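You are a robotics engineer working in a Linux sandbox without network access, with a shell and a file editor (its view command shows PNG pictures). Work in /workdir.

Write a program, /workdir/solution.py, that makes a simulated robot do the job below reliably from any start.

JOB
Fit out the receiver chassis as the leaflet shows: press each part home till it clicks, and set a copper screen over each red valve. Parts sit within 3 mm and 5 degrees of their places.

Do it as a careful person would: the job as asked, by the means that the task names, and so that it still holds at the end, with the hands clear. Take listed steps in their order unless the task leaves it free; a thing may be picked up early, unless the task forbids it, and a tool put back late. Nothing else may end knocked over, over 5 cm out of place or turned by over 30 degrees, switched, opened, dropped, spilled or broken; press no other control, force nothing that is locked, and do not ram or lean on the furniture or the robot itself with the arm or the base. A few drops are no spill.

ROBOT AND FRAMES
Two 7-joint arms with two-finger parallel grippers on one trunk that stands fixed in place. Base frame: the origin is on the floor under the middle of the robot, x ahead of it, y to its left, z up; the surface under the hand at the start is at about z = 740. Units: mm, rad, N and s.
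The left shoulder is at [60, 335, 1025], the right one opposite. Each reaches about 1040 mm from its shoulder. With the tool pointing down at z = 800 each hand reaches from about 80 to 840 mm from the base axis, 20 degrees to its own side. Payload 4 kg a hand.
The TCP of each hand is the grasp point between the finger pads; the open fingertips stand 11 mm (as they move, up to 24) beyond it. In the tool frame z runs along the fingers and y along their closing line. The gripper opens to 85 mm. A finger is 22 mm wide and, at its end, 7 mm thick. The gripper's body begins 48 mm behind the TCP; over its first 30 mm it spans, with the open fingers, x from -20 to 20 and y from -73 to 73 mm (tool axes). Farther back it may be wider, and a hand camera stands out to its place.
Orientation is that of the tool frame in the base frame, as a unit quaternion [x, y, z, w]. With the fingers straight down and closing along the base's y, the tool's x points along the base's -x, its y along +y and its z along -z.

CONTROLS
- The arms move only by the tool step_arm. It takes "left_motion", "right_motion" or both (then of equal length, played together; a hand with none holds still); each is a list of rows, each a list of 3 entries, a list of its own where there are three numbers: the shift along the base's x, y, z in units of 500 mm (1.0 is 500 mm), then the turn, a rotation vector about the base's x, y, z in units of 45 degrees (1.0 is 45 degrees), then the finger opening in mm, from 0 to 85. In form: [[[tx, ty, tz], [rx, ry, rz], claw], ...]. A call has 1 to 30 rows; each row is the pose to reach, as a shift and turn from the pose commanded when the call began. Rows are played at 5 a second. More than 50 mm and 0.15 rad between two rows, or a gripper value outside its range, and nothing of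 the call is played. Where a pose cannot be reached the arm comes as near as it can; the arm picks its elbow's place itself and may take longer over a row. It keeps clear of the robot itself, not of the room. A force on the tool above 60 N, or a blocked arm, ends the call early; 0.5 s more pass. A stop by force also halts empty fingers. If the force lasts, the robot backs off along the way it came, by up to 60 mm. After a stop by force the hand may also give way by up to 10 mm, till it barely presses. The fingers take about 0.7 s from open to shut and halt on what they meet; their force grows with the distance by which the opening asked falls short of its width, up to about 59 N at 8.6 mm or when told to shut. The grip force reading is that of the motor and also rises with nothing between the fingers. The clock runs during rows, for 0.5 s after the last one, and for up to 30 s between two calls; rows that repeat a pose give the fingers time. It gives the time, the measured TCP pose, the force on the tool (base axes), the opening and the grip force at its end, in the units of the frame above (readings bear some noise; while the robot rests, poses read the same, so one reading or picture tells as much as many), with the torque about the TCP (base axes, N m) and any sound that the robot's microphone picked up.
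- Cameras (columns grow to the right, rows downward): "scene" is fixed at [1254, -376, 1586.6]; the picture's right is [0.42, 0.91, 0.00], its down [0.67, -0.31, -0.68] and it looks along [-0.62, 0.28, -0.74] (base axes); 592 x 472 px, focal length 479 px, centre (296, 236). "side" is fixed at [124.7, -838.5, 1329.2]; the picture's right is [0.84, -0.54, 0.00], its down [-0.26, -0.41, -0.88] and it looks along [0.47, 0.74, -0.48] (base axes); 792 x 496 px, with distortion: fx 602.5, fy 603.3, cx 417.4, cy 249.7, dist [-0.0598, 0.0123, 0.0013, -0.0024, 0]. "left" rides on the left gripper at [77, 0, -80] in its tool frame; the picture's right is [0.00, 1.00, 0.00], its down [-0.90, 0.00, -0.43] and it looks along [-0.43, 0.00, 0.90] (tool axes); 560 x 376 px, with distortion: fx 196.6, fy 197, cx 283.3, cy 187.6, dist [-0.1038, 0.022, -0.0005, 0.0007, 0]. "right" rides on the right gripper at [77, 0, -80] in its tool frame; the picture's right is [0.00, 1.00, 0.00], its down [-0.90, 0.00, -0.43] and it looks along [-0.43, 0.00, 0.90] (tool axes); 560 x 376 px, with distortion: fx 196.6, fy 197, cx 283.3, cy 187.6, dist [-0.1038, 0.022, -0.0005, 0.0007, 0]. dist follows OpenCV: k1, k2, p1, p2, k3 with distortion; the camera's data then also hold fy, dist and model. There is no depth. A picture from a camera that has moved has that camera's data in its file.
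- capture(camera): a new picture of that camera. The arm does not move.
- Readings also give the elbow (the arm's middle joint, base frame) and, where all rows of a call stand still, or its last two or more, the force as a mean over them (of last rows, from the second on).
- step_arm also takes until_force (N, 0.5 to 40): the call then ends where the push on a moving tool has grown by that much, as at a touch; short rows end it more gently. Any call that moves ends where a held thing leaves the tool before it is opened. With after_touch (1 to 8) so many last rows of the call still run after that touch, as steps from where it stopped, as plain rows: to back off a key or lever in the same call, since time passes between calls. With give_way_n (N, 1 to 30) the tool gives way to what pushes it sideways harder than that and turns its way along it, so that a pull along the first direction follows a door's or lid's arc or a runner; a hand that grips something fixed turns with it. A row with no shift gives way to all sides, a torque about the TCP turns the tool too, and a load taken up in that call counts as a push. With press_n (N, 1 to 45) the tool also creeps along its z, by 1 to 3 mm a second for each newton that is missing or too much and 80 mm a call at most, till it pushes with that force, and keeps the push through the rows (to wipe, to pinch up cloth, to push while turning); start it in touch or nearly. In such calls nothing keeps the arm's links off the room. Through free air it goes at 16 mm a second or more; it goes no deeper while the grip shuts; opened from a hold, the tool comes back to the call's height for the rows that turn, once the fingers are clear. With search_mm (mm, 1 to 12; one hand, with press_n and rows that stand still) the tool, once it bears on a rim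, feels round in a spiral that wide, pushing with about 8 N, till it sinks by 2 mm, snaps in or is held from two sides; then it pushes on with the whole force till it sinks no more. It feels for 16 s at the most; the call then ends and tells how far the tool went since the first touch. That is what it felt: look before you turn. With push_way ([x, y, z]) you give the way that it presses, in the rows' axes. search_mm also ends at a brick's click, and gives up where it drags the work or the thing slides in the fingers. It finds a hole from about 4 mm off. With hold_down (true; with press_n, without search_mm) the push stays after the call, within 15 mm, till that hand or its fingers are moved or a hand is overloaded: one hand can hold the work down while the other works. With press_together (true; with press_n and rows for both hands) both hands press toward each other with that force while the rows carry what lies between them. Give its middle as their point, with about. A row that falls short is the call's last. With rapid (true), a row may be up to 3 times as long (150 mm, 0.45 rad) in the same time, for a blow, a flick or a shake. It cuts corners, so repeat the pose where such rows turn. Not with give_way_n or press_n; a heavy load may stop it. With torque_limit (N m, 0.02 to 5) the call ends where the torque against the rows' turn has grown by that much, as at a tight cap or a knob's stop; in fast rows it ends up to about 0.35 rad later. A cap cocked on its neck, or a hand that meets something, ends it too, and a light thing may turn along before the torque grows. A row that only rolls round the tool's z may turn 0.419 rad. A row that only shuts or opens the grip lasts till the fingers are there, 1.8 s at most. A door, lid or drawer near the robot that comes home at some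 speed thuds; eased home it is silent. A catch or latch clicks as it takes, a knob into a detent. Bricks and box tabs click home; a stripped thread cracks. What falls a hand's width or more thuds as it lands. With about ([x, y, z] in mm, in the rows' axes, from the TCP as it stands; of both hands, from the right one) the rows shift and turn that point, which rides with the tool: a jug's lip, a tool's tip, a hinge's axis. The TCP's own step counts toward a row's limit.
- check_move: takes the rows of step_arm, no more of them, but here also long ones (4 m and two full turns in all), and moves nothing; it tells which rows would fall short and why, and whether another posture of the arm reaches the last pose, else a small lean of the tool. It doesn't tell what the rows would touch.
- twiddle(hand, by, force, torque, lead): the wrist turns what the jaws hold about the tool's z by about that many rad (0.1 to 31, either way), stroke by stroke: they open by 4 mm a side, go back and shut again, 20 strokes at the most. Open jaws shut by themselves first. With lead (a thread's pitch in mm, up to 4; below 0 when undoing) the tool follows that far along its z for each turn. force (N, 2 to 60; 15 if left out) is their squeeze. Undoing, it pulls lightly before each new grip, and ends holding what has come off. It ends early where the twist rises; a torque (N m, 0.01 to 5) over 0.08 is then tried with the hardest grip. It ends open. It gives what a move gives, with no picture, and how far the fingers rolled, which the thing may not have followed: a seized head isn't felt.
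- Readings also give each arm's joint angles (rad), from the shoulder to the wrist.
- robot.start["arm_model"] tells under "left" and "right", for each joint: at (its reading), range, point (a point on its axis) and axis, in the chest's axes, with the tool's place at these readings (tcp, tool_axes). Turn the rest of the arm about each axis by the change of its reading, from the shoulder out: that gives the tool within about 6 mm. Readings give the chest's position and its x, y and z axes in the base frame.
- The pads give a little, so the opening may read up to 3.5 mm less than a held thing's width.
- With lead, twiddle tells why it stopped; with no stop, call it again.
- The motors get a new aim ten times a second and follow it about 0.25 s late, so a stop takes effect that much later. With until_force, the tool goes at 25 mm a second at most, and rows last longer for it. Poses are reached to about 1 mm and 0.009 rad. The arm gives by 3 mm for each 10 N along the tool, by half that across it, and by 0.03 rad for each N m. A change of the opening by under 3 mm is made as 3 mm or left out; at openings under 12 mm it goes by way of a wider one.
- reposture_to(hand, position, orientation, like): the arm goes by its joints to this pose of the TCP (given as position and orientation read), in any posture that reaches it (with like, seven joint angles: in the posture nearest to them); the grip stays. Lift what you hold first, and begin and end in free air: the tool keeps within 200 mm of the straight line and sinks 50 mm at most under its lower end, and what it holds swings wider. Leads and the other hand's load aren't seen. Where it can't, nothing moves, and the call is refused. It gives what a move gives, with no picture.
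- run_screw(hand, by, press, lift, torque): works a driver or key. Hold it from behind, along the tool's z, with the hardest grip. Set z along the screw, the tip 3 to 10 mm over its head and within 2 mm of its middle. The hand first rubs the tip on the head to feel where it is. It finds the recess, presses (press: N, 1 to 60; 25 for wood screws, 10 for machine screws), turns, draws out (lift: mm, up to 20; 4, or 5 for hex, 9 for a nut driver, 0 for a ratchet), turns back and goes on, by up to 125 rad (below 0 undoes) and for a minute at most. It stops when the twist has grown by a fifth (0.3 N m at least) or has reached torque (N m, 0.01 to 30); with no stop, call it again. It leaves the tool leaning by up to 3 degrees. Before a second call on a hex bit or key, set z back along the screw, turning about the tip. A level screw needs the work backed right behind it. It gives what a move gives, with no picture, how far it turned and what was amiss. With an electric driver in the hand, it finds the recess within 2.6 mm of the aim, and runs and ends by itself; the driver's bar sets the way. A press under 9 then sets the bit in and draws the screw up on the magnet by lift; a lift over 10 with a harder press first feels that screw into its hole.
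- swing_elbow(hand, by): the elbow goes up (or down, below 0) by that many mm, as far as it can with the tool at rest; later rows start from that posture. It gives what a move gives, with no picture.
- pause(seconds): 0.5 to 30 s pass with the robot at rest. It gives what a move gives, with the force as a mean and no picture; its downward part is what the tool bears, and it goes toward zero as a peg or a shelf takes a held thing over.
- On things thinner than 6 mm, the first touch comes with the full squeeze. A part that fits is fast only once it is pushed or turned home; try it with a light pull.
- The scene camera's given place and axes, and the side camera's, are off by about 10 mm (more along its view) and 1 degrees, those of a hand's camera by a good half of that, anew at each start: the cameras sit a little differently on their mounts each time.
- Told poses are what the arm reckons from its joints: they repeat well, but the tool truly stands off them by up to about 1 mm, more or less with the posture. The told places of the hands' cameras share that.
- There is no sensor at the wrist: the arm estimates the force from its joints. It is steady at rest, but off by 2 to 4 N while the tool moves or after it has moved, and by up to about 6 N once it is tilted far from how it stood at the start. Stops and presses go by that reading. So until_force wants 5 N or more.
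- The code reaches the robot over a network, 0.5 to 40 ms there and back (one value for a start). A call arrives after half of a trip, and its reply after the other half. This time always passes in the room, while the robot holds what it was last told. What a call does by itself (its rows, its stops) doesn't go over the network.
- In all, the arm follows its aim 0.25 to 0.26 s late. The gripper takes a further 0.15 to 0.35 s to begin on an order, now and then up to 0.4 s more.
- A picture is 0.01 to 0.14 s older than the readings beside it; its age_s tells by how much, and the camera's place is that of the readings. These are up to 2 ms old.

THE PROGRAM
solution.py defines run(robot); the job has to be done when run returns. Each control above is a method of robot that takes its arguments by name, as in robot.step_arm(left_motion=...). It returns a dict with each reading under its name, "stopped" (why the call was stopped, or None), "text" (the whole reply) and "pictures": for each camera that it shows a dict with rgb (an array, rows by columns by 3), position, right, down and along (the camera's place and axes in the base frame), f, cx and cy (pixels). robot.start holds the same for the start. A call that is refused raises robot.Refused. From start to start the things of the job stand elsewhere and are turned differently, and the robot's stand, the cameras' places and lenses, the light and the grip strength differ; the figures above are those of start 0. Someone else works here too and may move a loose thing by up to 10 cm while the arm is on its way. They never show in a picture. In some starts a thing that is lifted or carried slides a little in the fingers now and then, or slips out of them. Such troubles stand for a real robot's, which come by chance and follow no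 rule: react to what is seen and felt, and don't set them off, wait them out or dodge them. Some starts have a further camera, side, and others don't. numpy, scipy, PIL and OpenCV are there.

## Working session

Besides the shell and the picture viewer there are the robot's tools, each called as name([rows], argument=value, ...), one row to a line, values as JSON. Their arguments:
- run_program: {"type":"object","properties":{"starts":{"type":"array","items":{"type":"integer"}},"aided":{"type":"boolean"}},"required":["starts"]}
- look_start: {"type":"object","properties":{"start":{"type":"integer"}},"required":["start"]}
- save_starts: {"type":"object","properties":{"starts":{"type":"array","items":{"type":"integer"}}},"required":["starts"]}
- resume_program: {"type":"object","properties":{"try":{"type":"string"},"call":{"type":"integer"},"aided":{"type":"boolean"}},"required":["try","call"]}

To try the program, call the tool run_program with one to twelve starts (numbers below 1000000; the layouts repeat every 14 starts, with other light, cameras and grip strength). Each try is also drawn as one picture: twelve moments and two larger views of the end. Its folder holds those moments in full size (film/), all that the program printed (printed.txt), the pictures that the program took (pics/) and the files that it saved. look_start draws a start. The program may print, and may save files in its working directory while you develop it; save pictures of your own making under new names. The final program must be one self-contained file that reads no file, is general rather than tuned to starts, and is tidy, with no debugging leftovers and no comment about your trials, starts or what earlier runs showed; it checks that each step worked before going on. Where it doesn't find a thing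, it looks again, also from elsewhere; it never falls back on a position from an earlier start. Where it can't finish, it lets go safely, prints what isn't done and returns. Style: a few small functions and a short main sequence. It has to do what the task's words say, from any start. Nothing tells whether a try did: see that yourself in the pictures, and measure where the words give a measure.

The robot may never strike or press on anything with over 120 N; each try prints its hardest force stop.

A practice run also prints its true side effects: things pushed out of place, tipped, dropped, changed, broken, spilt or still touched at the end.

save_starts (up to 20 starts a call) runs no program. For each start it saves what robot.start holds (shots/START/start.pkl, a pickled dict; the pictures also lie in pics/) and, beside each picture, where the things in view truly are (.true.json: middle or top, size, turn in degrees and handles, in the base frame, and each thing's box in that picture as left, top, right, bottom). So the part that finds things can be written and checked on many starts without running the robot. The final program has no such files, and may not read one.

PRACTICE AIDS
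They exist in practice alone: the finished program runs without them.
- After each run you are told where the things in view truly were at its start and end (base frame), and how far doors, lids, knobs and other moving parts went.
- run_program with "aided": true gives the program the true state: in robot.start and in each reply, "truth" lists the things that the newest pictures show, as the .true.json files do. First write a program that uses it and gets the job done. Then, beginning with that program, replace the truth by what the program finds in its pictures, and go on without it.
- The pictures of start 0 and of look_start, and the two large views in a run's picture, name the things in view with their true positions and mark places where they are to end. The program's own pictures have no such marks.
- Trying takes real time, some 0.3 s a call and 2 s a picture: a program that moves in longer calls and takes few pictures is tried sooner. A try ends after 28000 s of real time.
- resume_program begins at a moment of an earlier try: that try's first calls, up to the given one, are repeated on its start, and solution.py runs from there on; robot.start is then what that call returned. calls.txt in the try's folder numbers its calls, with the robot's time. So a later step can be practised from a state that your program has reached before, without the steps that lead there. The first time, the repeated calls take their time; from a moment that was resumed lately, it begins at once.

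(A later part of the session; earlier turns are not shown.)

```bash
cd /workdir; cat src/h_scene.py src/j_look.py
```

```text
from g_parts import *

# --------------------------------------------------------------------- scene

TRAY_TOP = 748.
TRAY_HALF = np.array([150., 110.])
TRAY_RINGS = {1: [(100, 75, 19), (100, 0, 19), (5, 75, 19), (-90, 75, 19), (5, -75, 19)],
              -1: [(100, 0, 19), (100, -75, 19), (-89, 75, 12), (-89, -74, 10)]}
LEAFLET_HALF, LEAFLET_DEPTH, LEAFLET_SLOPE = 210., 152., 1.7
CHASSIS_BLOCKS = [((-5, 0), (100, 175), 0.), ((62, 122), (17, 38), 55.), ((62, 122), (26, 24), 50.)]
GOOD_FIT, POOR_FIT = 0.65, 0.48
ATTITUDES = [[(np.pi / 2, 0.08), (np.pi / 2, 0.45)], [(0., 0.14), (np.pi, 0.14)]]  # lying, propped; standing, upside down


class Place:
    """Where a part belongs: x and y on the chassis, the height of its seat, and its socket's height and width."""

    def __init__(self, kind, x, y, rim, width, seat=0.):
        self.kind, self.at, self.rim, self.width, self.seat = kind, (x, y), rim, width, seat


STEPS = [  # as the leaflet numbers them, from 2 to 10
    [Place(LARGE_KNOB, -67, 78, 16, 12, 3), Place(SMALL_KNOB, -67, 10, 16, 12, 3), Place(SMALL_KNOB, -67, -46.2, 16, 12, 3)],
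    [Place(FUSE, -67, -150, 14, 18), Place(LAMP, -67, -100, 10, 21)],
    [Place(CAPACITOR, 65, -30, 8, 37), Place(CAPACITOR, 65, -90, 8, 37)],
    [Place(CAN, 0, 30, 6.3, 50), Place(CAN, 0, -90, 6.3, 50)],
    [Place(BLUE, -67, 150, 9, 36), Place(GREEN, 0, 150, 9, 36)],
    [Place(RED, 0, 90, 9, 36), Place(RED, 0, -30, 9, 36)],
    [Place(SCREEN, 0, 90, 9, 36), Place(SCREEN, 0, -30, 9, 36)],
    [Place(GOLD, 0, -150, 9, 36)],
    [Place(CLEAR, 65, 30, 9, 36), Place(CLEAR, 65, -150, 9, 36)]]
PLACES = sum(STEPS, [])
UPRIGHT_ONLY = (CAN, LARGE_KNOB, SMALL_KNOB)


class Part:
    """A part and where it was last seen."""

    def __init__(self, kind, T):
        self.kind, self.pose, self.place, self.fit = kind, T, None, 0.

    @property
    def middle(self):
        return point(self.pose, self.kind.middle)

    @property
    def corners(self):
        return apply(self.pose, self.kind.hull)

    def prism(self):
        axis, radius = self.pose[:3, 2], self.kind.radius
        upright = abs(axis[2]) > 0.97
        frame = on_table(*self.middle[:2], heading(self.pose[:3, 0] if upright and self.kind.square else axis), 0.)
        rounding = 0. if self.kind.square else radius * axis[2] ** 2
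        half = np.array([self.kind.length / 2 * norm(axis[:2]) + radius * abs(axis[2]), radius])
        return prism(frame, 0, 0, self.corners[:, 2].max(), half - rounding, rounding)


def end_over_end(kind):
    return pose(2 * kind.middle, turn_y(np.pi))


def share(views, colours, points):
    """The chance that the points have one of the colours, as a mean over the views that show them."""
    total, count = 0., 1e-6
    for view in views:
        pixels, weight = view.project(points), 1e5 / norm(points - view.eye) ** 2
        total = total + weight * sum(view.lookup(view.chances[COLOUR_INDEX[colour]], pixels) / 255 for colour in colours)
        count = count + weight * view.lookup(view.clear, pixels)
    return total / (count + 0.1)


def fit_board(views, guesses, colour, edge, outward):
    """The level pose that has the colour on the inner side of a board's edge, and wood on the outer side."""
    def score(poses):
        inner, outer = (apply(poses, np.vstack([edge + side * d * outward for d in (3, 9)])) for side in (-1, 1))
        return (share(views, [colour], inner) * share(views, ['wood'], outer)).mean(-1)
    best = evolve(score, guesses, np.array([5., 5., 0.]), 0.03 * UP, rounds=4)
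    return best if score(best) > 0.1 else None


class Scene:
    """All that is known of the table."""

    def __init__(self, chassis):
        self.chassis, self.parts, self.trays, self.leaflet, self.table = chassis, [], {}, None, None
        self.busy_hand, self.setbacks, self.detours, self.blanks = None, 0, 0, []

    def uncharted(self, hand=None):
        """Obstacles to keep clear of where it is not known what stands there."""
        return self.obstacles(None, hand) + [prism(np.eye(4), 0, 0, TRAY_TOP + 90, (3000, 3000))]

    def chart(self, views):
        """Finds the table's outline, the trays and the leaflet."""
        cells = apply(self.chassis, grid(np.arange(-400, 500, 8), np.arange(-800, 800, 8), [TABLE - CHASSIS_TOP]))
        wood = (share(views, ['wood', 'tray'], cells) > 0.6).reshape(-1, 200).astype(np.uint8)
        labels = cv2.connectedComponents(cv2.morphologyEx(wood, cv2.MORPH_OPEN, np.ones((5, 5))))[1].ravel()
        self.table = cv2.convexHull(np.float32(cells[(labels > 0) & (np.bincount(labels)[labels] > 300), :2]))
        along = np.linspace(-0.9, 0.9, 7)
        rim = np.r_[grid([-1, 1], along, [0]), grid(along, [-1, 1], [0])]
        for side in (1, -1):
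            guess = self.chassis @ pose([0, 340 * side, TRAY_TOP - CHASSIS_TOP])
            near = sorted(views, key=lambda view: norm(view.eye - guess[:3, 3]))[:4]
            tray = fit_board(near, around(guess, 72, 9, np.arange(-16, 17, 4)), 'tray', rim * [*TRAY_HALF, 0], np.trunc(rim))
            if tray is not None:
                self.trays[side] = tray
        rise = unit(np.array([1, 0, LEAFLET_SLOPE]))
        rim = np.r_[grid([0], np.linspace(-0.95, 0.95, 15)), grid([20, 50, 80, 110], [-1, 1])]
        edge = rim[:, :1] * rise + rim[:, 1:] * [0, LEAFLET_HALF, 0]
        guess = self.chassis @ pose([220, 0, TABLE - CHASSIS_TOP])
        near = sorted(views, key=lambda view: norm(view.eye - guess[:3, 3]))[:8]
        self.leaflet = fit_board(near, around(guess, 63, 9, np.arange(-16, 17, 4)), 'white', edge,
                                 np.where(rim[:, :1] > 0, rim[:, 1:] * [0, 1, 0], [-1, 0, 0]))

    def inland(self, points):
        """How far points lie within the table's outline."""
        corners = self.table[:, 0]
        sides = unit(np.roll(corners, -1, 0) - corners)
        return ((points[..., None, :2] - corners) * (sides[:, ::-1] * [-1, 1])).sum(-1).min(-1)

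    def tray_edge(self, points):
        """How far points lie within a tray's outline."""
        depths = [(TRAY_HALF - np.abs(apply(inv(tray), points)[..., :2])).min(-1) for tray in self.trays.values()]
        return np.max(depths + [np.full(points.shape[:-1], -99.)], 0)

    def support(self, points):
        """Height of the table, tray or chassis under points."""
        local = apply(inv(self.chassis), points) - CHASSIS_MIDDLE
        return np.where((np.abs(local[..., :2]) < CHASSIS_HALF).all(-1), CHASSIS_TOP, np.where(self.tray_edge(points) > 0, TRAY_TOP, TABLE))

    def floor(self, spot):
        """Lowest and highest level on which a thing can rest near a spot."""
        levels = self.support(spot + CUBE * 25)
        if self.support(spot[None]) == CHASSIS_TOP:
            return CHASSIS_TOP, CHASSIS_TOP + 30
        return levels.min(), levels[levels < CHASSIS_TOP].max(initial=TABLE)

    def uprights(self):
        """The chassis with its transformer, and the leaflet: pairs of a prism and its corners."""
        pairs = [(prism(self.chassis, *middle, top, half), apply(self.chassis, CUBE * [*half, top / 2 + 22] + [*middle, top / 2 - 22]))
                 for middle, half, top in CHASSIS_BLOCKS]
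        if self.leaflet is None:
            return pairs + [(prism(self.chassis, 290, 0, 150, (150, 280), slope=1.2), np.zeros((0, 3)))]
        half = LEAFLET_DEPTH / 2
        board = grid(np.linspace(0, LEAFLET_DEPTH, 6), np.linspace(-1, 1, 9) * LEAFLET_HALF) @ [[1, 0, LEAFLET_SLOPE], [0, 1, 0]]
        return pairs + [(prism(self.leaflet, half - 4, 0, half * LEAFLET_SLOPE, (half, LEAFLET_HALF + 5), slope=LEAFLET_SLOPE),
                         apply(self.leaflet, board))]

    def fixtures(self):
        """Prisms for the table, the robot's trunk, the chassis with its sockets, the leaflet and the trays."""
        prisms = [prism(np.eye(4), 0, 0, TABLE, (3000, 3000)), prism(np.eye(4), 0, 0, 1100, (90, 400))]
        prisms += [block for block, corners in self.uprights()]
        prisms += [prism(self.chassis, *place.at, place.rim, radius=place.width / 2) for place in PLACES]
        for side, tray in self.trays.items():
            prisms += [prism(tray, 0, 0, 0, TRAY_HALF + 1)] + [prism(tray, x, y, 8, radius=r) for x, y, r in TRAY_RINGS[side]]
        return prisms

    def obstacles(self, skip=None, hand=None):
        idle = [prism(np.eye(4), 220, -440 * SIDE[hand], 1500, radius=150)] if hand else []
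        return self.fixtures() + idle + [part.prism() for part in self.parts if part is not skip]

    def loose(self):
        return [part for part in self.parts if part.place is None]

    def missing(self):
        """The kinds of the parts that have not been found, once for each."""
        needed, known = [place.kind for place in PLACES], [part.kind for part in self.parts]
        return [kind for kind in KINDS for _ in range(needed.count(kind) - known.count(kind))]

    def seat(self, place):
        return self.chassis @ pose([*place.at, place.seat])

    def fitted(self, place):
        return any(part.place is place for part in self.parts)

    def occupants(self, place):
        """The loose parts that are in the way at a place."""
        axis = apply(self.seat(place), np.linspace(0, place.kind.length, 12)[:, None] * UP)
        return [part for part in self.loose() if distances(axis, [part.prism()]).min() < place.kind.radius - 2]

    def shifted_chassis(self, views):
        """The pose of the chassis if the views show that it has shifted, else None."""
        views = [view.without(part.corners for part in self.parts) for view in views]
        moved = fit_sockets(views, close_to(self.chassis), 1000)
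        before, after = (sum(len(agreeing_edges(view, T)[0]) for view in views) for T in (self.chassis, moved))
        shift = norm(apply(moved, WALL_FOOT) - apply(self.chassis, WALL_FOOT)).max()
        note('  chassis', moved[:3, 3] - self.chassis[:3, 3], shift, before, after)  # dev
        return moved if after > 1.3 * before + 25 and shift > 1.8 else None

    def bodies(self, skip=()):
        """All that can hide a part: the prisms, and the corners of each."""
        return zip(*self.uprights(), *[(part.prism(), part.corners) for part in self.parts if part not in skip])

    def unknown(self, view, thorough):
        """The view without the floor and without all that is known; for a thorough search it keeps the chassis and the labels."""
        labels = [apply(tray, CUBE * [12, 48, 0] - [140, 0, 0]) for tray in self.trays.values()]
        plate = [] if self.leaflet is None else [apply(self.leaflet, grid(np.linspace(5, 230, 5), np.linspace(-215, 215, 9), [3]))]
        chassis, *others = list(self.bodies())[1]
        view = view.without(others + plate + ([] if thorough else [chassis] + labels))
        rays = view.rays()
        hits = view.eye + rays * (TABLE - view.eye[2]) / np.minimum(rays[..., 2:], -0.01)
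        view.clear &= cv2.resize(np.uint8(self.inland(hits) > 0), view.size)
        return view

    def sight(self, view, points, skip=()):
        """The view without the things that stand before any of these points."""
        rays = points[:, None] + np.arange(8, 200, 8)[:, None] * unit(view.eye - points)[:, None]
        prisms, bodies = self.bodies(skip)
        hiding = distances(rays.reshape(-1, 3), prisms).min(0) < -1
        return view.without(corners for corners, hides in zip(bodies, hiding) if hides)

    def best_views(self, views, points, skip=()):
        """The four views that show these points best."""
        def worth(view):
            return view.shows(points).mean() ** 2 / norm(view.eye - points.mean(0))
        views = [self.sight(view, points, skip) for view in sorted(views, key=worth)[-6:]]
        return [view for view in sorted(views, key=worth)[-4:] if worth(view) > 0]

    def settle(self, kind, T, views, skip=None, trust=0.5):
        """Refines the pose of a part at rest: level on one surface, unless it is seen to be propped on something."""
        middle, down = point(T, kind.middle), np.abs(T[2, :3] * [1, 1, 1 if kind.square else 0.8]).argmax()
        floor = np.array(self.floor(middle))

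        def lean(T):
            return np.delete(T[2, :3], down) if down == 2 or kind.square else T[2, 2:3]

        def near(T):
            return (point(T, kind.middle) - middle) * trust
        free = refine(kind, T, views, lambda T: np.r_[near(T), 4 * (kind.lowest(T) - np.clip(kind.lowest(T), *floor))])
        base = floor[np.abs(floor - kind.lowest(free)).argmin() if floor[0] < CHASSIS_TOP else 0]
        height = base + (kind.length / 2 if down == 2 else kind.radius)
        flat = refine(kind, free, views, lambda T: np.r_[near(T), 7 * (point(T, kind.middle)[2] - height), 1000 * lean(T)], (3, 1.5))
        props = [each for each in self.obstacles(skip) if each[6] > base + 2]
        propped = (norm(lean(free)) > 0.06 or kind.lowest(free) > base + 4) and distances(Part(kind, free).corners, props).min() < 4
        return free if propped and quality(kind, free, views) > quality(kind, flat, views) + 0.02 else flat

    def identify(self, kind, T, views, skip=None):
        """The part in this pose, settled and with its ends the right way round."""
        views = self.best_views(views, Part(kind, T).corners, [skip])
        T = self.settle(kind, T, views, skip)
        if abs(T[2, 2]) < 0.7 and kind in (BLUE, GREEN):
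            flipped = self.settle(kind, T @ pose(2 * kind.grip_zone.mean() * UP, turn_y(np.pi)), views, skip)
            T = max(T, flipped, key=lambda T: quality(kind, T, views))
        tell = {CAPACITOR: print_offset, CAN: screw_offset}.get(kind)
        part = Part(kind, T @ end_over_end(kind) if tell and (tell(T, views) if abs(T[2, 2]) < 0.7 else T[2, 2]) < 0 else T)
        part.fit = quality(kind, T, views)
        return part

    def seeds(self, kind, views):
        """Spots where the views show a kind's main colour, each with whether the part would stand there, the likeliest first."""
        xs, ys = (np.arange(low, high, 5.) for low, high in zip(self.table.min((0, 1)), self.table.max((0, 1))))
        cells = grid(xs, ys, [0]).reshape(len(xs), len(ys), 3)
        cells[..., 2] = self.support(cells)
        valid, seeds = (self.inland(cells) > -5) & np.any([norm(cells - view.eye) < 420 for view in views], 0), []
        for standing, height in ((False, kind.radius * (1 + kind.square)), (True, kind.length * (1 if kind.square else 0.7))):
            chance = share(views, [list(COLOURS)[kind.main]], cells + UP * height) * valid
            chance = cv2.GaussianBlur(chance, (0, 0), kind.radius / 12)
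            chance -= 0.8 * cv2.GaussianBlur(chance, (0, 0), kind.radius / 2.5)
            tops = (chance == cv2.dilate(chance, np.ones((9, 9)))) & (chance > 0.05)
            seeds += [(value, cell + UP * height, standing) for value, cell in zip(chance[tops], cells[tops])]
        return [seed[1:] for seed in sorted(seeds, key=lambda seed: -seed[0])[:10]]

    def candidates(self, kind, views, thorough):
        """Parts of this kind that the views suggest, each with a fit that is lessened by what speaks against it."""
        unknown, sure = [self.unknown(view, thorough) for view in views], None
        for spot, standing in self.seeds(kind, unknown):
            if sure and norm(spot - sure.middle) > kind.length:
                continue
            bare = self.best_views(unknown, spot + CUBE * [10, 10, 5])
            for tilt, spread in ATTITUDES[standing][:1 + thorough]:
                part = self.identify(kind, search(kind, bare, spot, self.floor(spot), tilt, spread), views)
                upright = part.pose[2, 2] > 0.7
                part.fit = min(part.fit, quality(kind, part.pose, bare) + 0.1) - thorough * (0.15 if kind is FUSE else 0.06)
                part.fit -= 0.08 * (kind in (LAMP, FUSE) if upright else kind in UPRIGHT_ONLY)
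                part.fit -= 0.15 * sum(blank.kind is kind and norm(blank.middle - part.middle) < 45 for blank in self.blanks)
                sure = part if part.fit > GOOD_FIT else sure
                yield part

    def find(self, kind, views):
        """A part of this kind that is not known yet; None if none is seen."""
        found = list(self.candidates(kind, views, False))
        if all(part.fit < GOOD_FIT for part in found):
            found += self.candidates(kind, views, True)
        return max((part for part in found if part.fit > POOR_FIT), key=lambda part: part.fit, default=None)

    def take_stock(self, views):
        """Updates the loose parts that the views show well, and looks for the missing and the doubtful ones."""
        doubtful = []
        for part in self.loose():
            plain = self.best_views(views, part.corners, [part])
            if sum(view.shows(part.corners).mean() for view in plain if norm(view.eye - part.middle) < 330) > 1.2:
                T = self.settle(part.kind, part.pose, plain, part)
                part.pose, part.fit = T, quality(part.kind, T, plain)
                doubtful += [part] if part.fit < GOOD_FIT else []
        self.parts = [part for part in self.parts if part not in doubtful]
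        for kind in self.missing():
            self.parts += filter(None, [self.find(kind, views)])
        for part in doubtful:
            if part.kind in self.missing() and part.fit > POOR_FIT and all(norm(part.middle - other.middle) > 15 for other in self.parts):
                self.parts.append(part)
from i_plan import *

# ------------------------------------------------------------------- looking

CALIBRATION_LOOKS = [(-70, 55, 200, 0), (0, -5, 195, 0), (0, -20, 215, 32), (90, -75, 200, 0)]
SURVEYS = [[(90, 250), (60, 490), (-150, 470), (-170, 230)],
           [(170, 90), (200, 370), (-30, 580), (-30, 350), (-190, 350), (-170, 80), (0, 80)]]


class Mishap(Exception):
    """A step did not work."""


class Misfit(Mishap):
    """A part did not go home in its socket."""


def use(arms, scene, hand):
    """The arm of this hand, with the other one out of its way."""
    for other in arms.values():
        if other.hand != hand and not park(other, scene.uncharted()):
            raise Mishap(f'the {other.hand} arm cannot get out of the way')
    scene.busy_hand = hand
    return arms[hand]


def working_hands(arms):
    return [hand for hand, arm in arms.items() if arm.wood is not None]


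def nearest_arm(arms, scene, spot):
    return use(arms, scene, min(working_hands(arms), key=lambda hand: norm(shoulder(hand) - spot) - 150 * (hand == scene.busy_hand)))


def survey(arm, scene, spots, sides):
    """Pictures of the table from high above."""
    views = [go_look(arm, point(scene.chassis, [x, y * side, -30]), 250, scene.uncharted(arm.hand)) for side in sides for x, y in spots]
    return [view for view in views if view]


def view_sockets(arm, scene, further):
    """Pictures of the chassis from several sides."""
    side = SIDE[arm.hand]
    views = [go_look(arm, point(scene.chassis, [-20, y * side, 0]), distance + further, scene.uncharted(arm.hand),
                     np.radians(yaw) * side, slant) for y, yaw, distance, slant in CALIBRATION_LOOKS]
    return [view for view in views if view]


def find_chassis(robot, arms):
    """The scene with the chassis placed by its sockets, and the picture that showed them."""
    views = [View(picture) for picture in robot.start['pictures'].values()]
    for attempt in range(5):
        scene = Scene(spot_chassis(views))
        arm = use(arms, scene, min(arms, key=lambda hand: norm(shoulder(hand) - scene.chassis[:3, 3])))
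        view = go_look(arm, scene.chassis[:3, 3], 230 + 40 * (attempt % 2), scene.uncharted(arm.hand), slant=10 * attempt)
        if view:
            views.append(view)
            scene.chassis = locate_sockets(view, [scene.chassis, spot_chassis([view])])
            note('chassis', scene.chassis[:3, 3], len(sight_sockets(view, scene.chassis)[0]))  # dev
            if len(sight_sockets(view, scene.chassis)[0]) > 250 - 20 * attempt:
                return scene, view
    raise Mishap('the chassis was not found')


def explore(robot, arms):
    """Calibrates the hand cameras on the chassis and finds what is on the table."""
    scene, view = find_chassis(robot, arms)
    hands = [view.hand] + [hand for hand in arms if hand != view.hand and norm(shoulder(hand) - scene.chassis[:3, 3]) < 900]
    views = [view]
    for attempt in range(2):
        for hand in hands:
            arm, side = use(arms, scene, hand), SIDE[hand]
            views += view_sockets(arm, scene, 30 * attempt)
            views += survey(arm, scene, SURVEYS[attempt], [side] if len(hands) > 1 else [-side, side])
        trims, scene.chassis, sound = calibrate(views, scene.chassis)
        if sound:
            break
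    else:
        raise Mishap('the cameras could not be calibrated on the chassis')
    for hand, trim in trims.items():
        own = [mask_gripper(view.correct(trim)) for view in views if view.hand == hand]
        arms[hand].trim, arms[hand].wood = trim, wood_tone(own, scene.chassis)
        for view in own:
            classify(view, arms[hand].wood)
    scene.chart(views)
    scene.take_stock(views)
    for kind in scene.missing():
        look_everywhere(arms, scene, kind)
    keep('scene', None, scene.chassis, views, scene=(scene.trays, scene.leaflet, scene.table), parts=[(p.kind.name, p.pose) for p in scene.parts], trims=trims)  # dev
    note('explored', scene.chassis[:3, 3], np.degrees(heading(scene.chassis[:3, 0])), list(scene.trays), scene.leaflet is not None, 'missing', [k.name for k in scene.missing()], np.array([p.fit * 10 for p in scene.parts]))  # dev
    return scene


def follow_chassis(arm, scene):
    """Looks at the sockets again and, if the chassis has shifted, moves it and its fitted parts in the scene."""
    views = view_sockets(arm, scene, 40)
    moved = scene.shifted_chassis(views) if views else None
    keep('follow', None, scene.chassis, views)  # dev
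    if moved is not None:
        note('  CHASSIS MOVED')  # dev
        for part in scene.parts:
            part.pose = moved @ inv(scene.chassis) @ part.pose if part.place else part.pose
        scene.chassis = moved


def see(arm):
    return classify(arm.look(), arm.wood)


def view_spot(arm, scene, spot):
    """Pictures of a spot from three sides."""
    spot, outward = np.r_[spot[:2], scene.support(spot[None]) + 15], heading(spot - shoulder(arm.hand))
    views = [go_look(arm, spot + 65 * level(outward + angle), 230, scene.uncharted(arm.hand)) for angle in (-1.8, np.pi, 1.8)]
    return [classify(view, arm.wood) for view in views if view]


def look_near(arms, scene, spot):
    """Takes stock of what lies around a spot."""
    views = view_spot(nearest_arm(arms, scene, spot), scene, spot)
    known = list(scene.parts)  # dev
    if views:
        scene.take_stock(views)
    for part in scene.parts:  # dev
        if part not in known or norm(part.middle - spot) < 30:  # dev
            keep('again', part.kind, part.pose, views)  # dev
            note('  near:', part.kind.name, part.middle, part.pose[:3, 2] * 10, part.fit, truth_of(part.kind, part.pose))  # dev
    note('  looked', len(views), 'missing', [k.name for k in scene.missing()])  # dev


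def look_everywhere(arms, scene, kind):
    """Surveys the whole table again, from new places first, until no part of this kind is missing."""
    hands = working_hands(arms)
    for spots in SURVEYS[::-1]:
        for hand in sorted(hands, key=lambda hand: hand != scene.busy_hand):
            if kind in scene.missing():
                arm = use(arms, scene, hand)
                views = survey(arm, scene, spots, [SIDE[hand]] if len(hands) > 1 else [-1, 1])
                scene.take_stock([classify(view, arm.wood) for view in views])
                note('everywhere; missing', [k.name for k in scene.missing()])  # dev


def look_closely(scene, part, T, views):
    """The pose of a part, expected at T, as close views show it."""
    kind, views = part.kind, scene.best_views(views, part.corners, [part])
    found = scene.settle(kind, T, views, part)
    matching, seen = agreement(kind, T, views)
    keep('close', kind, found, views, nominal=T)  # dev
    note('  close', point(found, kind.middle) - part.middle, np.degrees(angle_between(found[:3, 2], T[:3, 2])), 'q', quality(kind, found, views), matching / seen, truth_of(kind, found))  # dev
    fit, shift = quality(kind, found, views), point(found, kind.middle) - part.middle
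    if fit < POOR_FIT and part.fit > GOOD_FIT - 0.03 * scene.setbacks and matching > 0.4 * seen / (1 + 0.4 * scene.setbacks):
        return T
    if fit < (GOOD_FIT if norm(shift) > 5 else POOR_FIT):
        raise Mishap('the part is not where it was')
    trust = 1 if norm(shift) > 5 else 0.2 if T[2, 2] > 0.99 else 0.6 if fit > part.fit - 0.12 else 0.3
    return pose((trust - 1) * shift) @ (found if kind.square else pose(found[:3, 3], axes(found[:3, 2], T[:3, 0])))


def seat_lean(scene, part, views):
    """The way that a fitted valve leans, in radians; for any part, notes how well the views show it at its place."""
    seat, kind = scene.seat(part.place), part.kind
    views = scene.best_views(views, part.corners, [part])

    def score(poses):
        poses[:, :3, 3] = seat[:3, 3]
        matching, seen = agreement(kind, poses, views)
        return matching - 0.25 * seen
    starts = [seat] + [evolve(score, seat[None], 0., np.array([0.08, 0.08, 0.]), rounds=4)] * (kind in VALVES)
    fits = [refine(kind, T, views, lambda T: (T[:3, 3] - seat[:3, 3]) * [8, 8, 4], (5, 3, 2, 1.5)) for T in starts]
    part.fit, T = max(((quality(kind, T, views), T) for T in fits), key=lambda fit: fit[0])
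    keep('seat', kind, T, views, seat=seat)  # dev
    note('  seat', len(views), 'tilt', np.degrees(T[:2, 2]), 'q', part.fit, truth_of(kind, seat))  # dev
    return T[:3, 2] * [1, 1, 0] * (kind in VALVES)
```

```bash
cd /workdir; cat src/k_act.py
```

```text
from j_look import *
from contextlib import suppress
from x_dev import only, spoil, drop

# ------------------------------------------------------------------ handling


def hover(arm, scene, part, tool, lift, balls):
    """Brings the hand above a tool pose."""
    joints, cost = postures(arm.hand, tool[None], lift)
    choices = easiest([raised(tool, lift)], joints, cost + 0.4 * np.abs(joints - arm.joints).max(-1))
    if not travel(arm, choices, balls, scene.obstacles(part, arm.hand)):
        raise Mishap('the hand did not get there')


def rise(arm, height):
    """Straight up, slowly at first; it goes on where a part slips out."""
    top = raised(arm.aim, height)
    if not (arm.move(raised(arm.aim, 14), step=4) and arm.move(top, step=15)) and 'left the tool' in arm.stopped:
        arm.move(top, step=10, until_force=10)


def bear(arm, tool, push, tare):
    """Bears down, giving way to side loads, till this force is reached or the part clicks or yields too far."""
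    inward, deepest = level(heading(shoulder(arm.hand) - tool[:3, 3])), 8.
    for _ in range(16):
        force, miss = arm.force - tare, tool[:3, 3] - arm.pose[:3, 3]
        if force[2] > 20:
            deepest = min(deepest, max(miss[2], -1) + 2.5)
        if arm.clicked or force[2] > push - 1 or miss[2] > deepest:
            break
        aside = (0.5 * (force - np.clip(force, -1.5, 1.5)) + 0.4 * miss) * [1, 1, 0]
        arm.move(pose(aside + min(5, 1 + 0.55 * (push - force[2])) * (0.25 * inward - UP)) @ arm.aim, step=3)
        note('    bear', push, 'CLICK' if arm.clicked else '', arm.pose[:3, 3] - tool[:3, 3], arm.force - tare, arm.aim[:3, 3] - tool[:3, 3], np.degrees(Rotation.from_matrix(arm.pose[:3, :3] @ tool[:3, :3].T).as_rotvec()))  # dev
    return arm.pose[2, 3] - tool[2, 3]


def ease(arm, tool):
    """Takes the load off the hand where it is."""
    arm.move(pose(arm.pose[:3, 3], tool[:3, :3]), step=6)
    note('    bear', 0, 'CLICK' if arm.clicked else '', arm.pose[:3, 3] - tool[:3, 3], arm.force, arm.aim[:3, 3] - tool[:3, 3], np.degrees(Rotation.from_matrix(arm.pose[:3, :3] @ tool[:3, :3].T).as_rotvec()))  # dev


def touch_down(arm, tool, clear):
    """Down toward a tool pose, slowly over the last stretch, till the hand meets something; gives the idle force reading."""
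    tare = arm.force
    if arm.move(raised(tool, clear), step=10, until_force=8):
        tare = arm.force
        arm.move(raised(tool, -4), step=2.5, until_force=6)
    note('  down', 'CLICK' if arm.clicked else '', arm.pose[:3, 3] - tool[:3, 3], arm.force - tare, tare, arm.width)  # dev
    return tare


def holding(arm, move):
    return arm.loaded and move.width - 3 < arm.width < move.width + 2.5


def grip(arm, scene, move, slack):
    """Goes to the part, looks at it closely, takes it and lifts it; the fingers may be held off their aim by the slack."""
    part, opening = move.part, move.width + 2 * FINGER_GAP
    lift = hover_height(part.kind, move.start, scene.obstacles(part))
    arm.move(claw=opening)
    hover(arm, scene, None, move.start @ move.grasp, lift, gripper_balls(opening))
    views = [see(arm)]
    if not arm.move(backed(move.start @ move.grasp), step=10, until_force=12):
        raise Mishap('something is in the way')
    part.pose = look_closely(scene, part, move.start, views + [see(arm)])
    tool = part.pose @ move.grasp
    planned, now = clearance(np.array([move.start @ move.grasp, tool]), gripper_balls(opening), scene.obstacles(part))
    if now < min(planned - 2.5, 0):
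        raise Mishap('no room for the fingers')
    arm.move(backed(tool))
    if not arm.move(tool, step=4, until_force=7) and norm(arm.pose[:3, 3] - tool[:3, 3]) > slack:
        note('  blocked', arm.pose[:3, 3] - tool[:3, 3], arm.force)  # dev
        arm.move(backed(tool), step=10)
        raise Mishap('the fingers met something')
    arm.move(claw=max(move.width - 13, 0), rest=4)
    note('  width', arm.width, arm.pose[:3, 3] - tool[:3, 3], arm.force)  # dev
    if not holding(arm, move):
        if not arm.loaded:
            scene.parts.remove(part)
            scene.blanks.append(part)
        arm.move(claw=max(opening, arm.width + 4), rest=4)
        raise Mishap('the fingers did not close on the part')
    arm.carrying = True
    arm.move(raised(arm.aim, 14), step=4)


def skim(arm, scene, part, choices, balls):
    """Carries a part low over the table and away from its edge, to above one of the choices; gives that one, or None."""
    inward = scene.chassis[:3, 0] * np.clip(170 - scene.inland(arm.pose[:3, 3]), 0, 150)
    for tool, joints in choices:
        route = low_route(arm.hand, arm.joints, polish(arm.hand, raised(tool, 35), joints), inward, balls, scene.obstacles(part, arm.hand))
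        if route:
            now, first, last = forward(arm.hand, np.array([arm.joints, route[0], route[-1]]))[:, 2, 3]
            note('  skim', len(route) - 1, first - now, last - tool[2, 3])  # dev
            if first < now + 2 or arm.move(raised(arm.aim, first - now), step=15):
                drop(arm, part, route)  # dev
                if follow(arm, route, raised(tool, last - tool[2, 3])):
                    return tool
            if arm.stopped:
                raise Mishap('the part slipped or met something')
    return None


def carry(arm, scene, move, goal):
    """Takes the held part to above the goal, turned as suits the arm best; gives the goal so turned."""
    part, kind = move.part, move.part.kind
    prisms = scene.obstacles(part, arm.hand)
    lift, tools = hover_height(kind, goal, prisms), rolls(kind, goal) @ move.grasp
    joints, cost = postures(arm.hand, tools, lift)
    cost = way_costs(arm.hand, kind, goal, move.grasp[None], move.width, prisms).T + cost - cost.min(1, keepdims=True, initial=99)
    choices = easiest(tools, joints, cost + 0.4 * np.abs(joints - arm.joints).max(-1))
    if not (holding(arm, move) and choices):
        raise Mishap('the way to its goal is barred' if holding(arm, move) else 'the part slipped')
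    balls = np.r_[gripper_balls(move.width), kind.balls(inv(move.grasp))]
    tool = skim(arm, scene, part, choices, balls)
    if tool is None:
        note('  HIGH ROUTE')  # dev
        tool = choices[0][0]
        rise(arm, hover_height(kind, arm.pose @ inv(move.grasp), prisms))
        hover(arm, scene, part, tool, lift, balls)
    if not holding(arm, move):
        raise Mishap('the part slipped')
    return tool @ inv(move.grasp)


def release(arm, scene, part):
    arm.carrying = False
    arm.move(claw=min(max(arm.width + 2 * FINGER_GAP, arm.claw), 85) if arm.loaded else None, rest=4)
    rise(arm, hover_height(part.kind, part.pose, scene.obstacles(part)))


def lay_down(arm, scene, move, goal):
    """Carries the held part to a resting pose, lowers it until it rests there, and lets go."""
    goal = carry(arm, scene, move, goal)
    tool = goal @ move.grasp
    touch_down(arm, tool, 15)
    ease(arm, tool)
    move.part.pose = goal
    release(arm, scene, move.part)


def feel_for_socket(arm, tool):
    """Feels round on the rim; gives the tool pose over the socket, or None with the hand back on the rim."""
    ease(arm, tool)
    found = not arm.move(rest=4, press_n=12, search_mm=5, push_way=[0, 0, -1]) and 'it sank' in arm.stopped
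    note('  search', 'CLICK' if arm.clicked else '', arm.pose[:3, 3] - tool[:3, 3], arm.force, arm.stopped[:160] if arm.stopped else None)  # dev
    if found or arm.clicked:
        return pose(np.r_[arm.pose[:2, 3], tool[2, 3]], tool[:3, :3])
    height = arm.pose[2, 3] - tool[2, 3]
    arm.move(raised(tool, height + 2), step=3)
    return None


def insert(arm, tool, place):
    """Lowers the held part into or over its socket and presses it home; False if it does not go in."""
    entry, screen, arm.clicked = place.rim - place.seat, place.kind is SCREEN, False
    tare = touch_down(arm, tool, (RED.length if screen else entry) + 10)
    touched = arm.pose[2, 3] - tool[2, 3]
    if not arm.loaded or touched > entry + 20:
        return False
    height = bear(arm, tool, 12, tare)
    inside = height < max(entry - 3, touched - 2.5)
    for attempt in range(2):
        if not (inside or arm.clicked):
            found = feel_for_socket(arm, tool)
            tool, inside = tool if found is None else found, found is not None
        if not arm.loaded:
            return False
        height = bear(arm, tool, 8 if screen else 42, tare)
        if arm.clicked or height < 3 or attempt:
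            break
        inside = False
    ease(arm, tool)
    return arm.clicked or inside or height < 3


def reach_over(arm, scene, part, grasps, opening, cost):
    """Brings the hand above a part in its socket, in the grasp and roll that suit best; gives that tool pose."""
    tools = rolls(part.kind, part.pose) @ grasps[:, None]
    cost = cost(tools) + angle_between(tools[..., :3, 1], arm.pose[:3, 1]) / 3
    cost += way_costs(arm.hand, part.kind, part.pose, grasps, opening - 2 * FINGER_GAP, scene.obstacles(part, arm.hand))
    if cost.min() == np.inf:
        raise Mishap('no room for the fingers at the socket')
    tool = tools[np.unravel_index(cost.argmin(), cost.shape)]
    arm.move(claw=opening, rest=3)
    hover(arm, scene, None, tool, hover_height(part.kind, part.pose, scene.obstacles(part)), gripper_balls(opening))
    return tool


def slant(tools):
    return angle_between(tools[..., :3, 2], -UP)


def press_top(arm, scene, part):
    """Presses on a part that stands in its socket, with the closed fingertips."""
    slants = np.radians([0, 15, -15, 30, -30])
    grasps = pose(part.kind.length * UP, turn_y(np.pi - slants)) @ pose(np.outer(np.sign(slants), [-9, 0, 0]) - fingertip(0) * UP)
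    tool = reach_over(arm, scene, part, grasps, 0., lambda tools: 5 * slant(tools))
    bear(arm, tool, 49, touch_down(arm, tool, 14))
    ease(arm, tool)
    rise(arm, hover_height(part.kind, part.pose, scene.obstacles(part)))


def straighten(arm, scene, part, lean):
    """Stands a leaning valve upright by closing the fingers on it along its lean."""
    grasps, weakness, width = side_grasps(part.kind)
    tool = reach_over(arm, scene, part, grasps, min(width + 2 * (FINGER_GAP + norm(lean) * part.kind.length), 70),
                      lambda tools: weakness[:, None] + 2 * slant(tools) + 12 * (1 - np.abs(tools[..., :3, 1] @ unit(lean))))
    if arm.move(tool, step=5, until_force=7):
        tare, arm.clicked = arm.force, False
        arm.move(claw=width - 13, rest=4)
        bear(arm, tool, 15, tare)
        ease(arm, tool)
        note('  straighten', arm.width, arm.pose[:3, 3] - tool[:3, 3], arm.force, tool[:3, 1] @ unit(lean), 'CLICK' if arm.clicked else '')  # dev
    release(arm, scene, part)


def true_up(arm, scene, part, views):
    """Looks at a fitted part from three more sides, and straightens it if it is a valve that leans."""
    for _ in range(3):
        lean = seat_lean(scene, part, views + view_spot(arm, scene, part.middle))
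        if part.fit < 0.25 or norm(lean) < 0.055:
            return
        with suppress(Mishap):
            straighten(arm, scene, part, lean)
        views = [see(arm)]


def inspect(arm, scene, part):
    """Checks that the chassis has not shifted and that a part stands upright in its socket."""
    views = [see(arm)]
    if scene.shifted_chassis(views) is not None:
        follow_chassis(arm, scene)
    if norm(seat_lean(scene, part, views)) > 0.05 or part.fit < 0.35:
        true_up(arm, scene, part, views)
    if part.fit < 0.25:
        raise Misfit('the part is not seen at its place')


def install(arm, scene, move, place):
    """Carries the held part to its place, seats it there and checks it."""
    part = move.part
    goal = carry(arm, scene, move, move.goal)
    above = arm.aim
    if not insert(arm, goal @ move.grasp, place):
        rise(arm, above[2, 3] - arm.aim[2, 3])
        raise Misfit('the part did not go in')
    spoil(arm, part, goal)  # dev
    part.pose = goal
    release(arm, scene, part)
    for _ in range(2):
        if not arm.clicked and part.kind is not SCREEN:
            press_top(arm, scene, part)
    if not arm.clicked and part.kind is not SCREEN:
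        raise Misfit('the part did not click')
    part.place = place
    inspect(arm, scene, part)


def let_go(arm, scene, move):
    """Frees the hand after a mishap; what it still holds is set down first."""
    part = move.part
    for goal in (resting_poses([arm.hand], scene, part, arm.pose[:3, 3]) + [move.start]) if holding(arm, move) else []:
        with suppress(Mishap):
            return lay_down(arm, scene, move, goal)
    if arm.carrying:
        arm.carrying, part.pose = False, arm.pose @ inv(move.grasp)
    if arm.loaded:
        arm.move(raised(arm.pose, TABLE - arm.pose[2, 3]), step=5, until_force=6)
        arm.move(claw=min(arm.width + 2 * FINGER_GAP, 85), rest=4)
    rise(arm, max(TABLE + 130 - arm.pose[2, 3], 15))


def perform(arms, scene, move, place):
    """Carries out one move, which ends in the place if one is given; then finds the part again unless it is seated."""
    arm, part = use(arms, scene, move.hand), move.part
    try:
        grip(arm, scene, move, (2.5 if place else 5) + scene.setbacks / 2)
        if place:
            return install(arm, scene, move, place)
        lay_down(arm, scene, move, move.goal)
        scene.detours += 1
    except Mishap as mishap:
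        note('  MISHAP', mishap)  # dev
        print(f'{part.kind.name}: {mishap}')
        scene.setbacks, part.place = scene.setbacks + 1, None
        let_go(arm, scene, move)
        if isinstance(mishap, Misfit):
            follow_chassis(arm, scene)
    part.fit = 0.
    look_near(arms, scene, part.middle)
    scene.parts = [each for each in scene.parts if each is not part or each.fit > 0]


def advance(arms, scene, place):
    """Makes the next move toward filling a place."""
    hands, goal = working_hands(arms), scene.seat(place)
    if scene.setbacks < 3 or not any(part.kind is place.kind for part in scene.loose()):
        look_everywhere(arms, scene, place.kind)
    parts = scene.occupants(place)[:1] or [part for part in scene.loose() if part.kind is place.kind]
    move = next_move(hands, scene, parts, goal if parts[0].kind is place.kind else None) if parts else None
    if move:
        note(move.part.kind.name, move.hand, 'fit' if move.goal is goal else 'detour', move.part.middle, 'axis', move.start[:3, 2] * 10, 'angle', np.degrees(np.arccos(-move.grasp[2, 2])) * np.sign(move.grasp[2, 0] + 1e-6), move.grasp[:3, 3], move.cost)  # dev
        return perform(arms, scene, move, place if move.goal is goal else None)
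    note('NO MOVE', place.kind.name, [part.middle for part in parts])  # dev
    scene.setbacks += 4
    for part in parts:
        look_near(arms, scene, part.middle)


def fill(arms, scene, place):
    """Gets a part of the right kind into a place; a screen only once its valve is in."""
    scene.setbacks = scene.detours = 0
    ready = all(scene.fitted(other) for other in PLACES[:PLACES.index(place)] if other.at == place.at)
    ready = ready and only(PLACES.index(place))  # dev
    while ready and scene.setbacks < 8 and not scene.fitted(place):
        try:
            advance(arms, scene, place)
        except Mishap as mishap:
            note('  MISHAP outside', mishap)  # dev
            print(f'{place.kind.name}: {mishap}')
            scene.setbacks += 2


def review(arms, scene):
    """Checks once more that the valves without a screen stand upright."""
    for part in scene.parts:
        if part.place and part.kind in (GOLD, CLEAR):
            with suppress(Mishap):
                true_up(nearest_arm(arms, scene, part.middle), scene, part, [])


def run(robot):
    arms = {hand: Arm(robot, hand) for hand in SIDE}
    try:
        scene = explore(robot, arms)
    except Mishap as mishap:
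        return print(f'Nothing was fitted: {mishap}.')
    for place in PLACES + PLACES:
        fill(arms, scene, place)
    review(arms, scene)
    for arm in arms.values():
        park(arm, scene.uncharted())
    undone = [place.kind.name for place in PLACES if not scene.fitted(place)]
    print('Not fitted: ' + ', '.join(undone) + '.' if undone else 'All parts are fitted.')
    note('done', undone)  # dev
```

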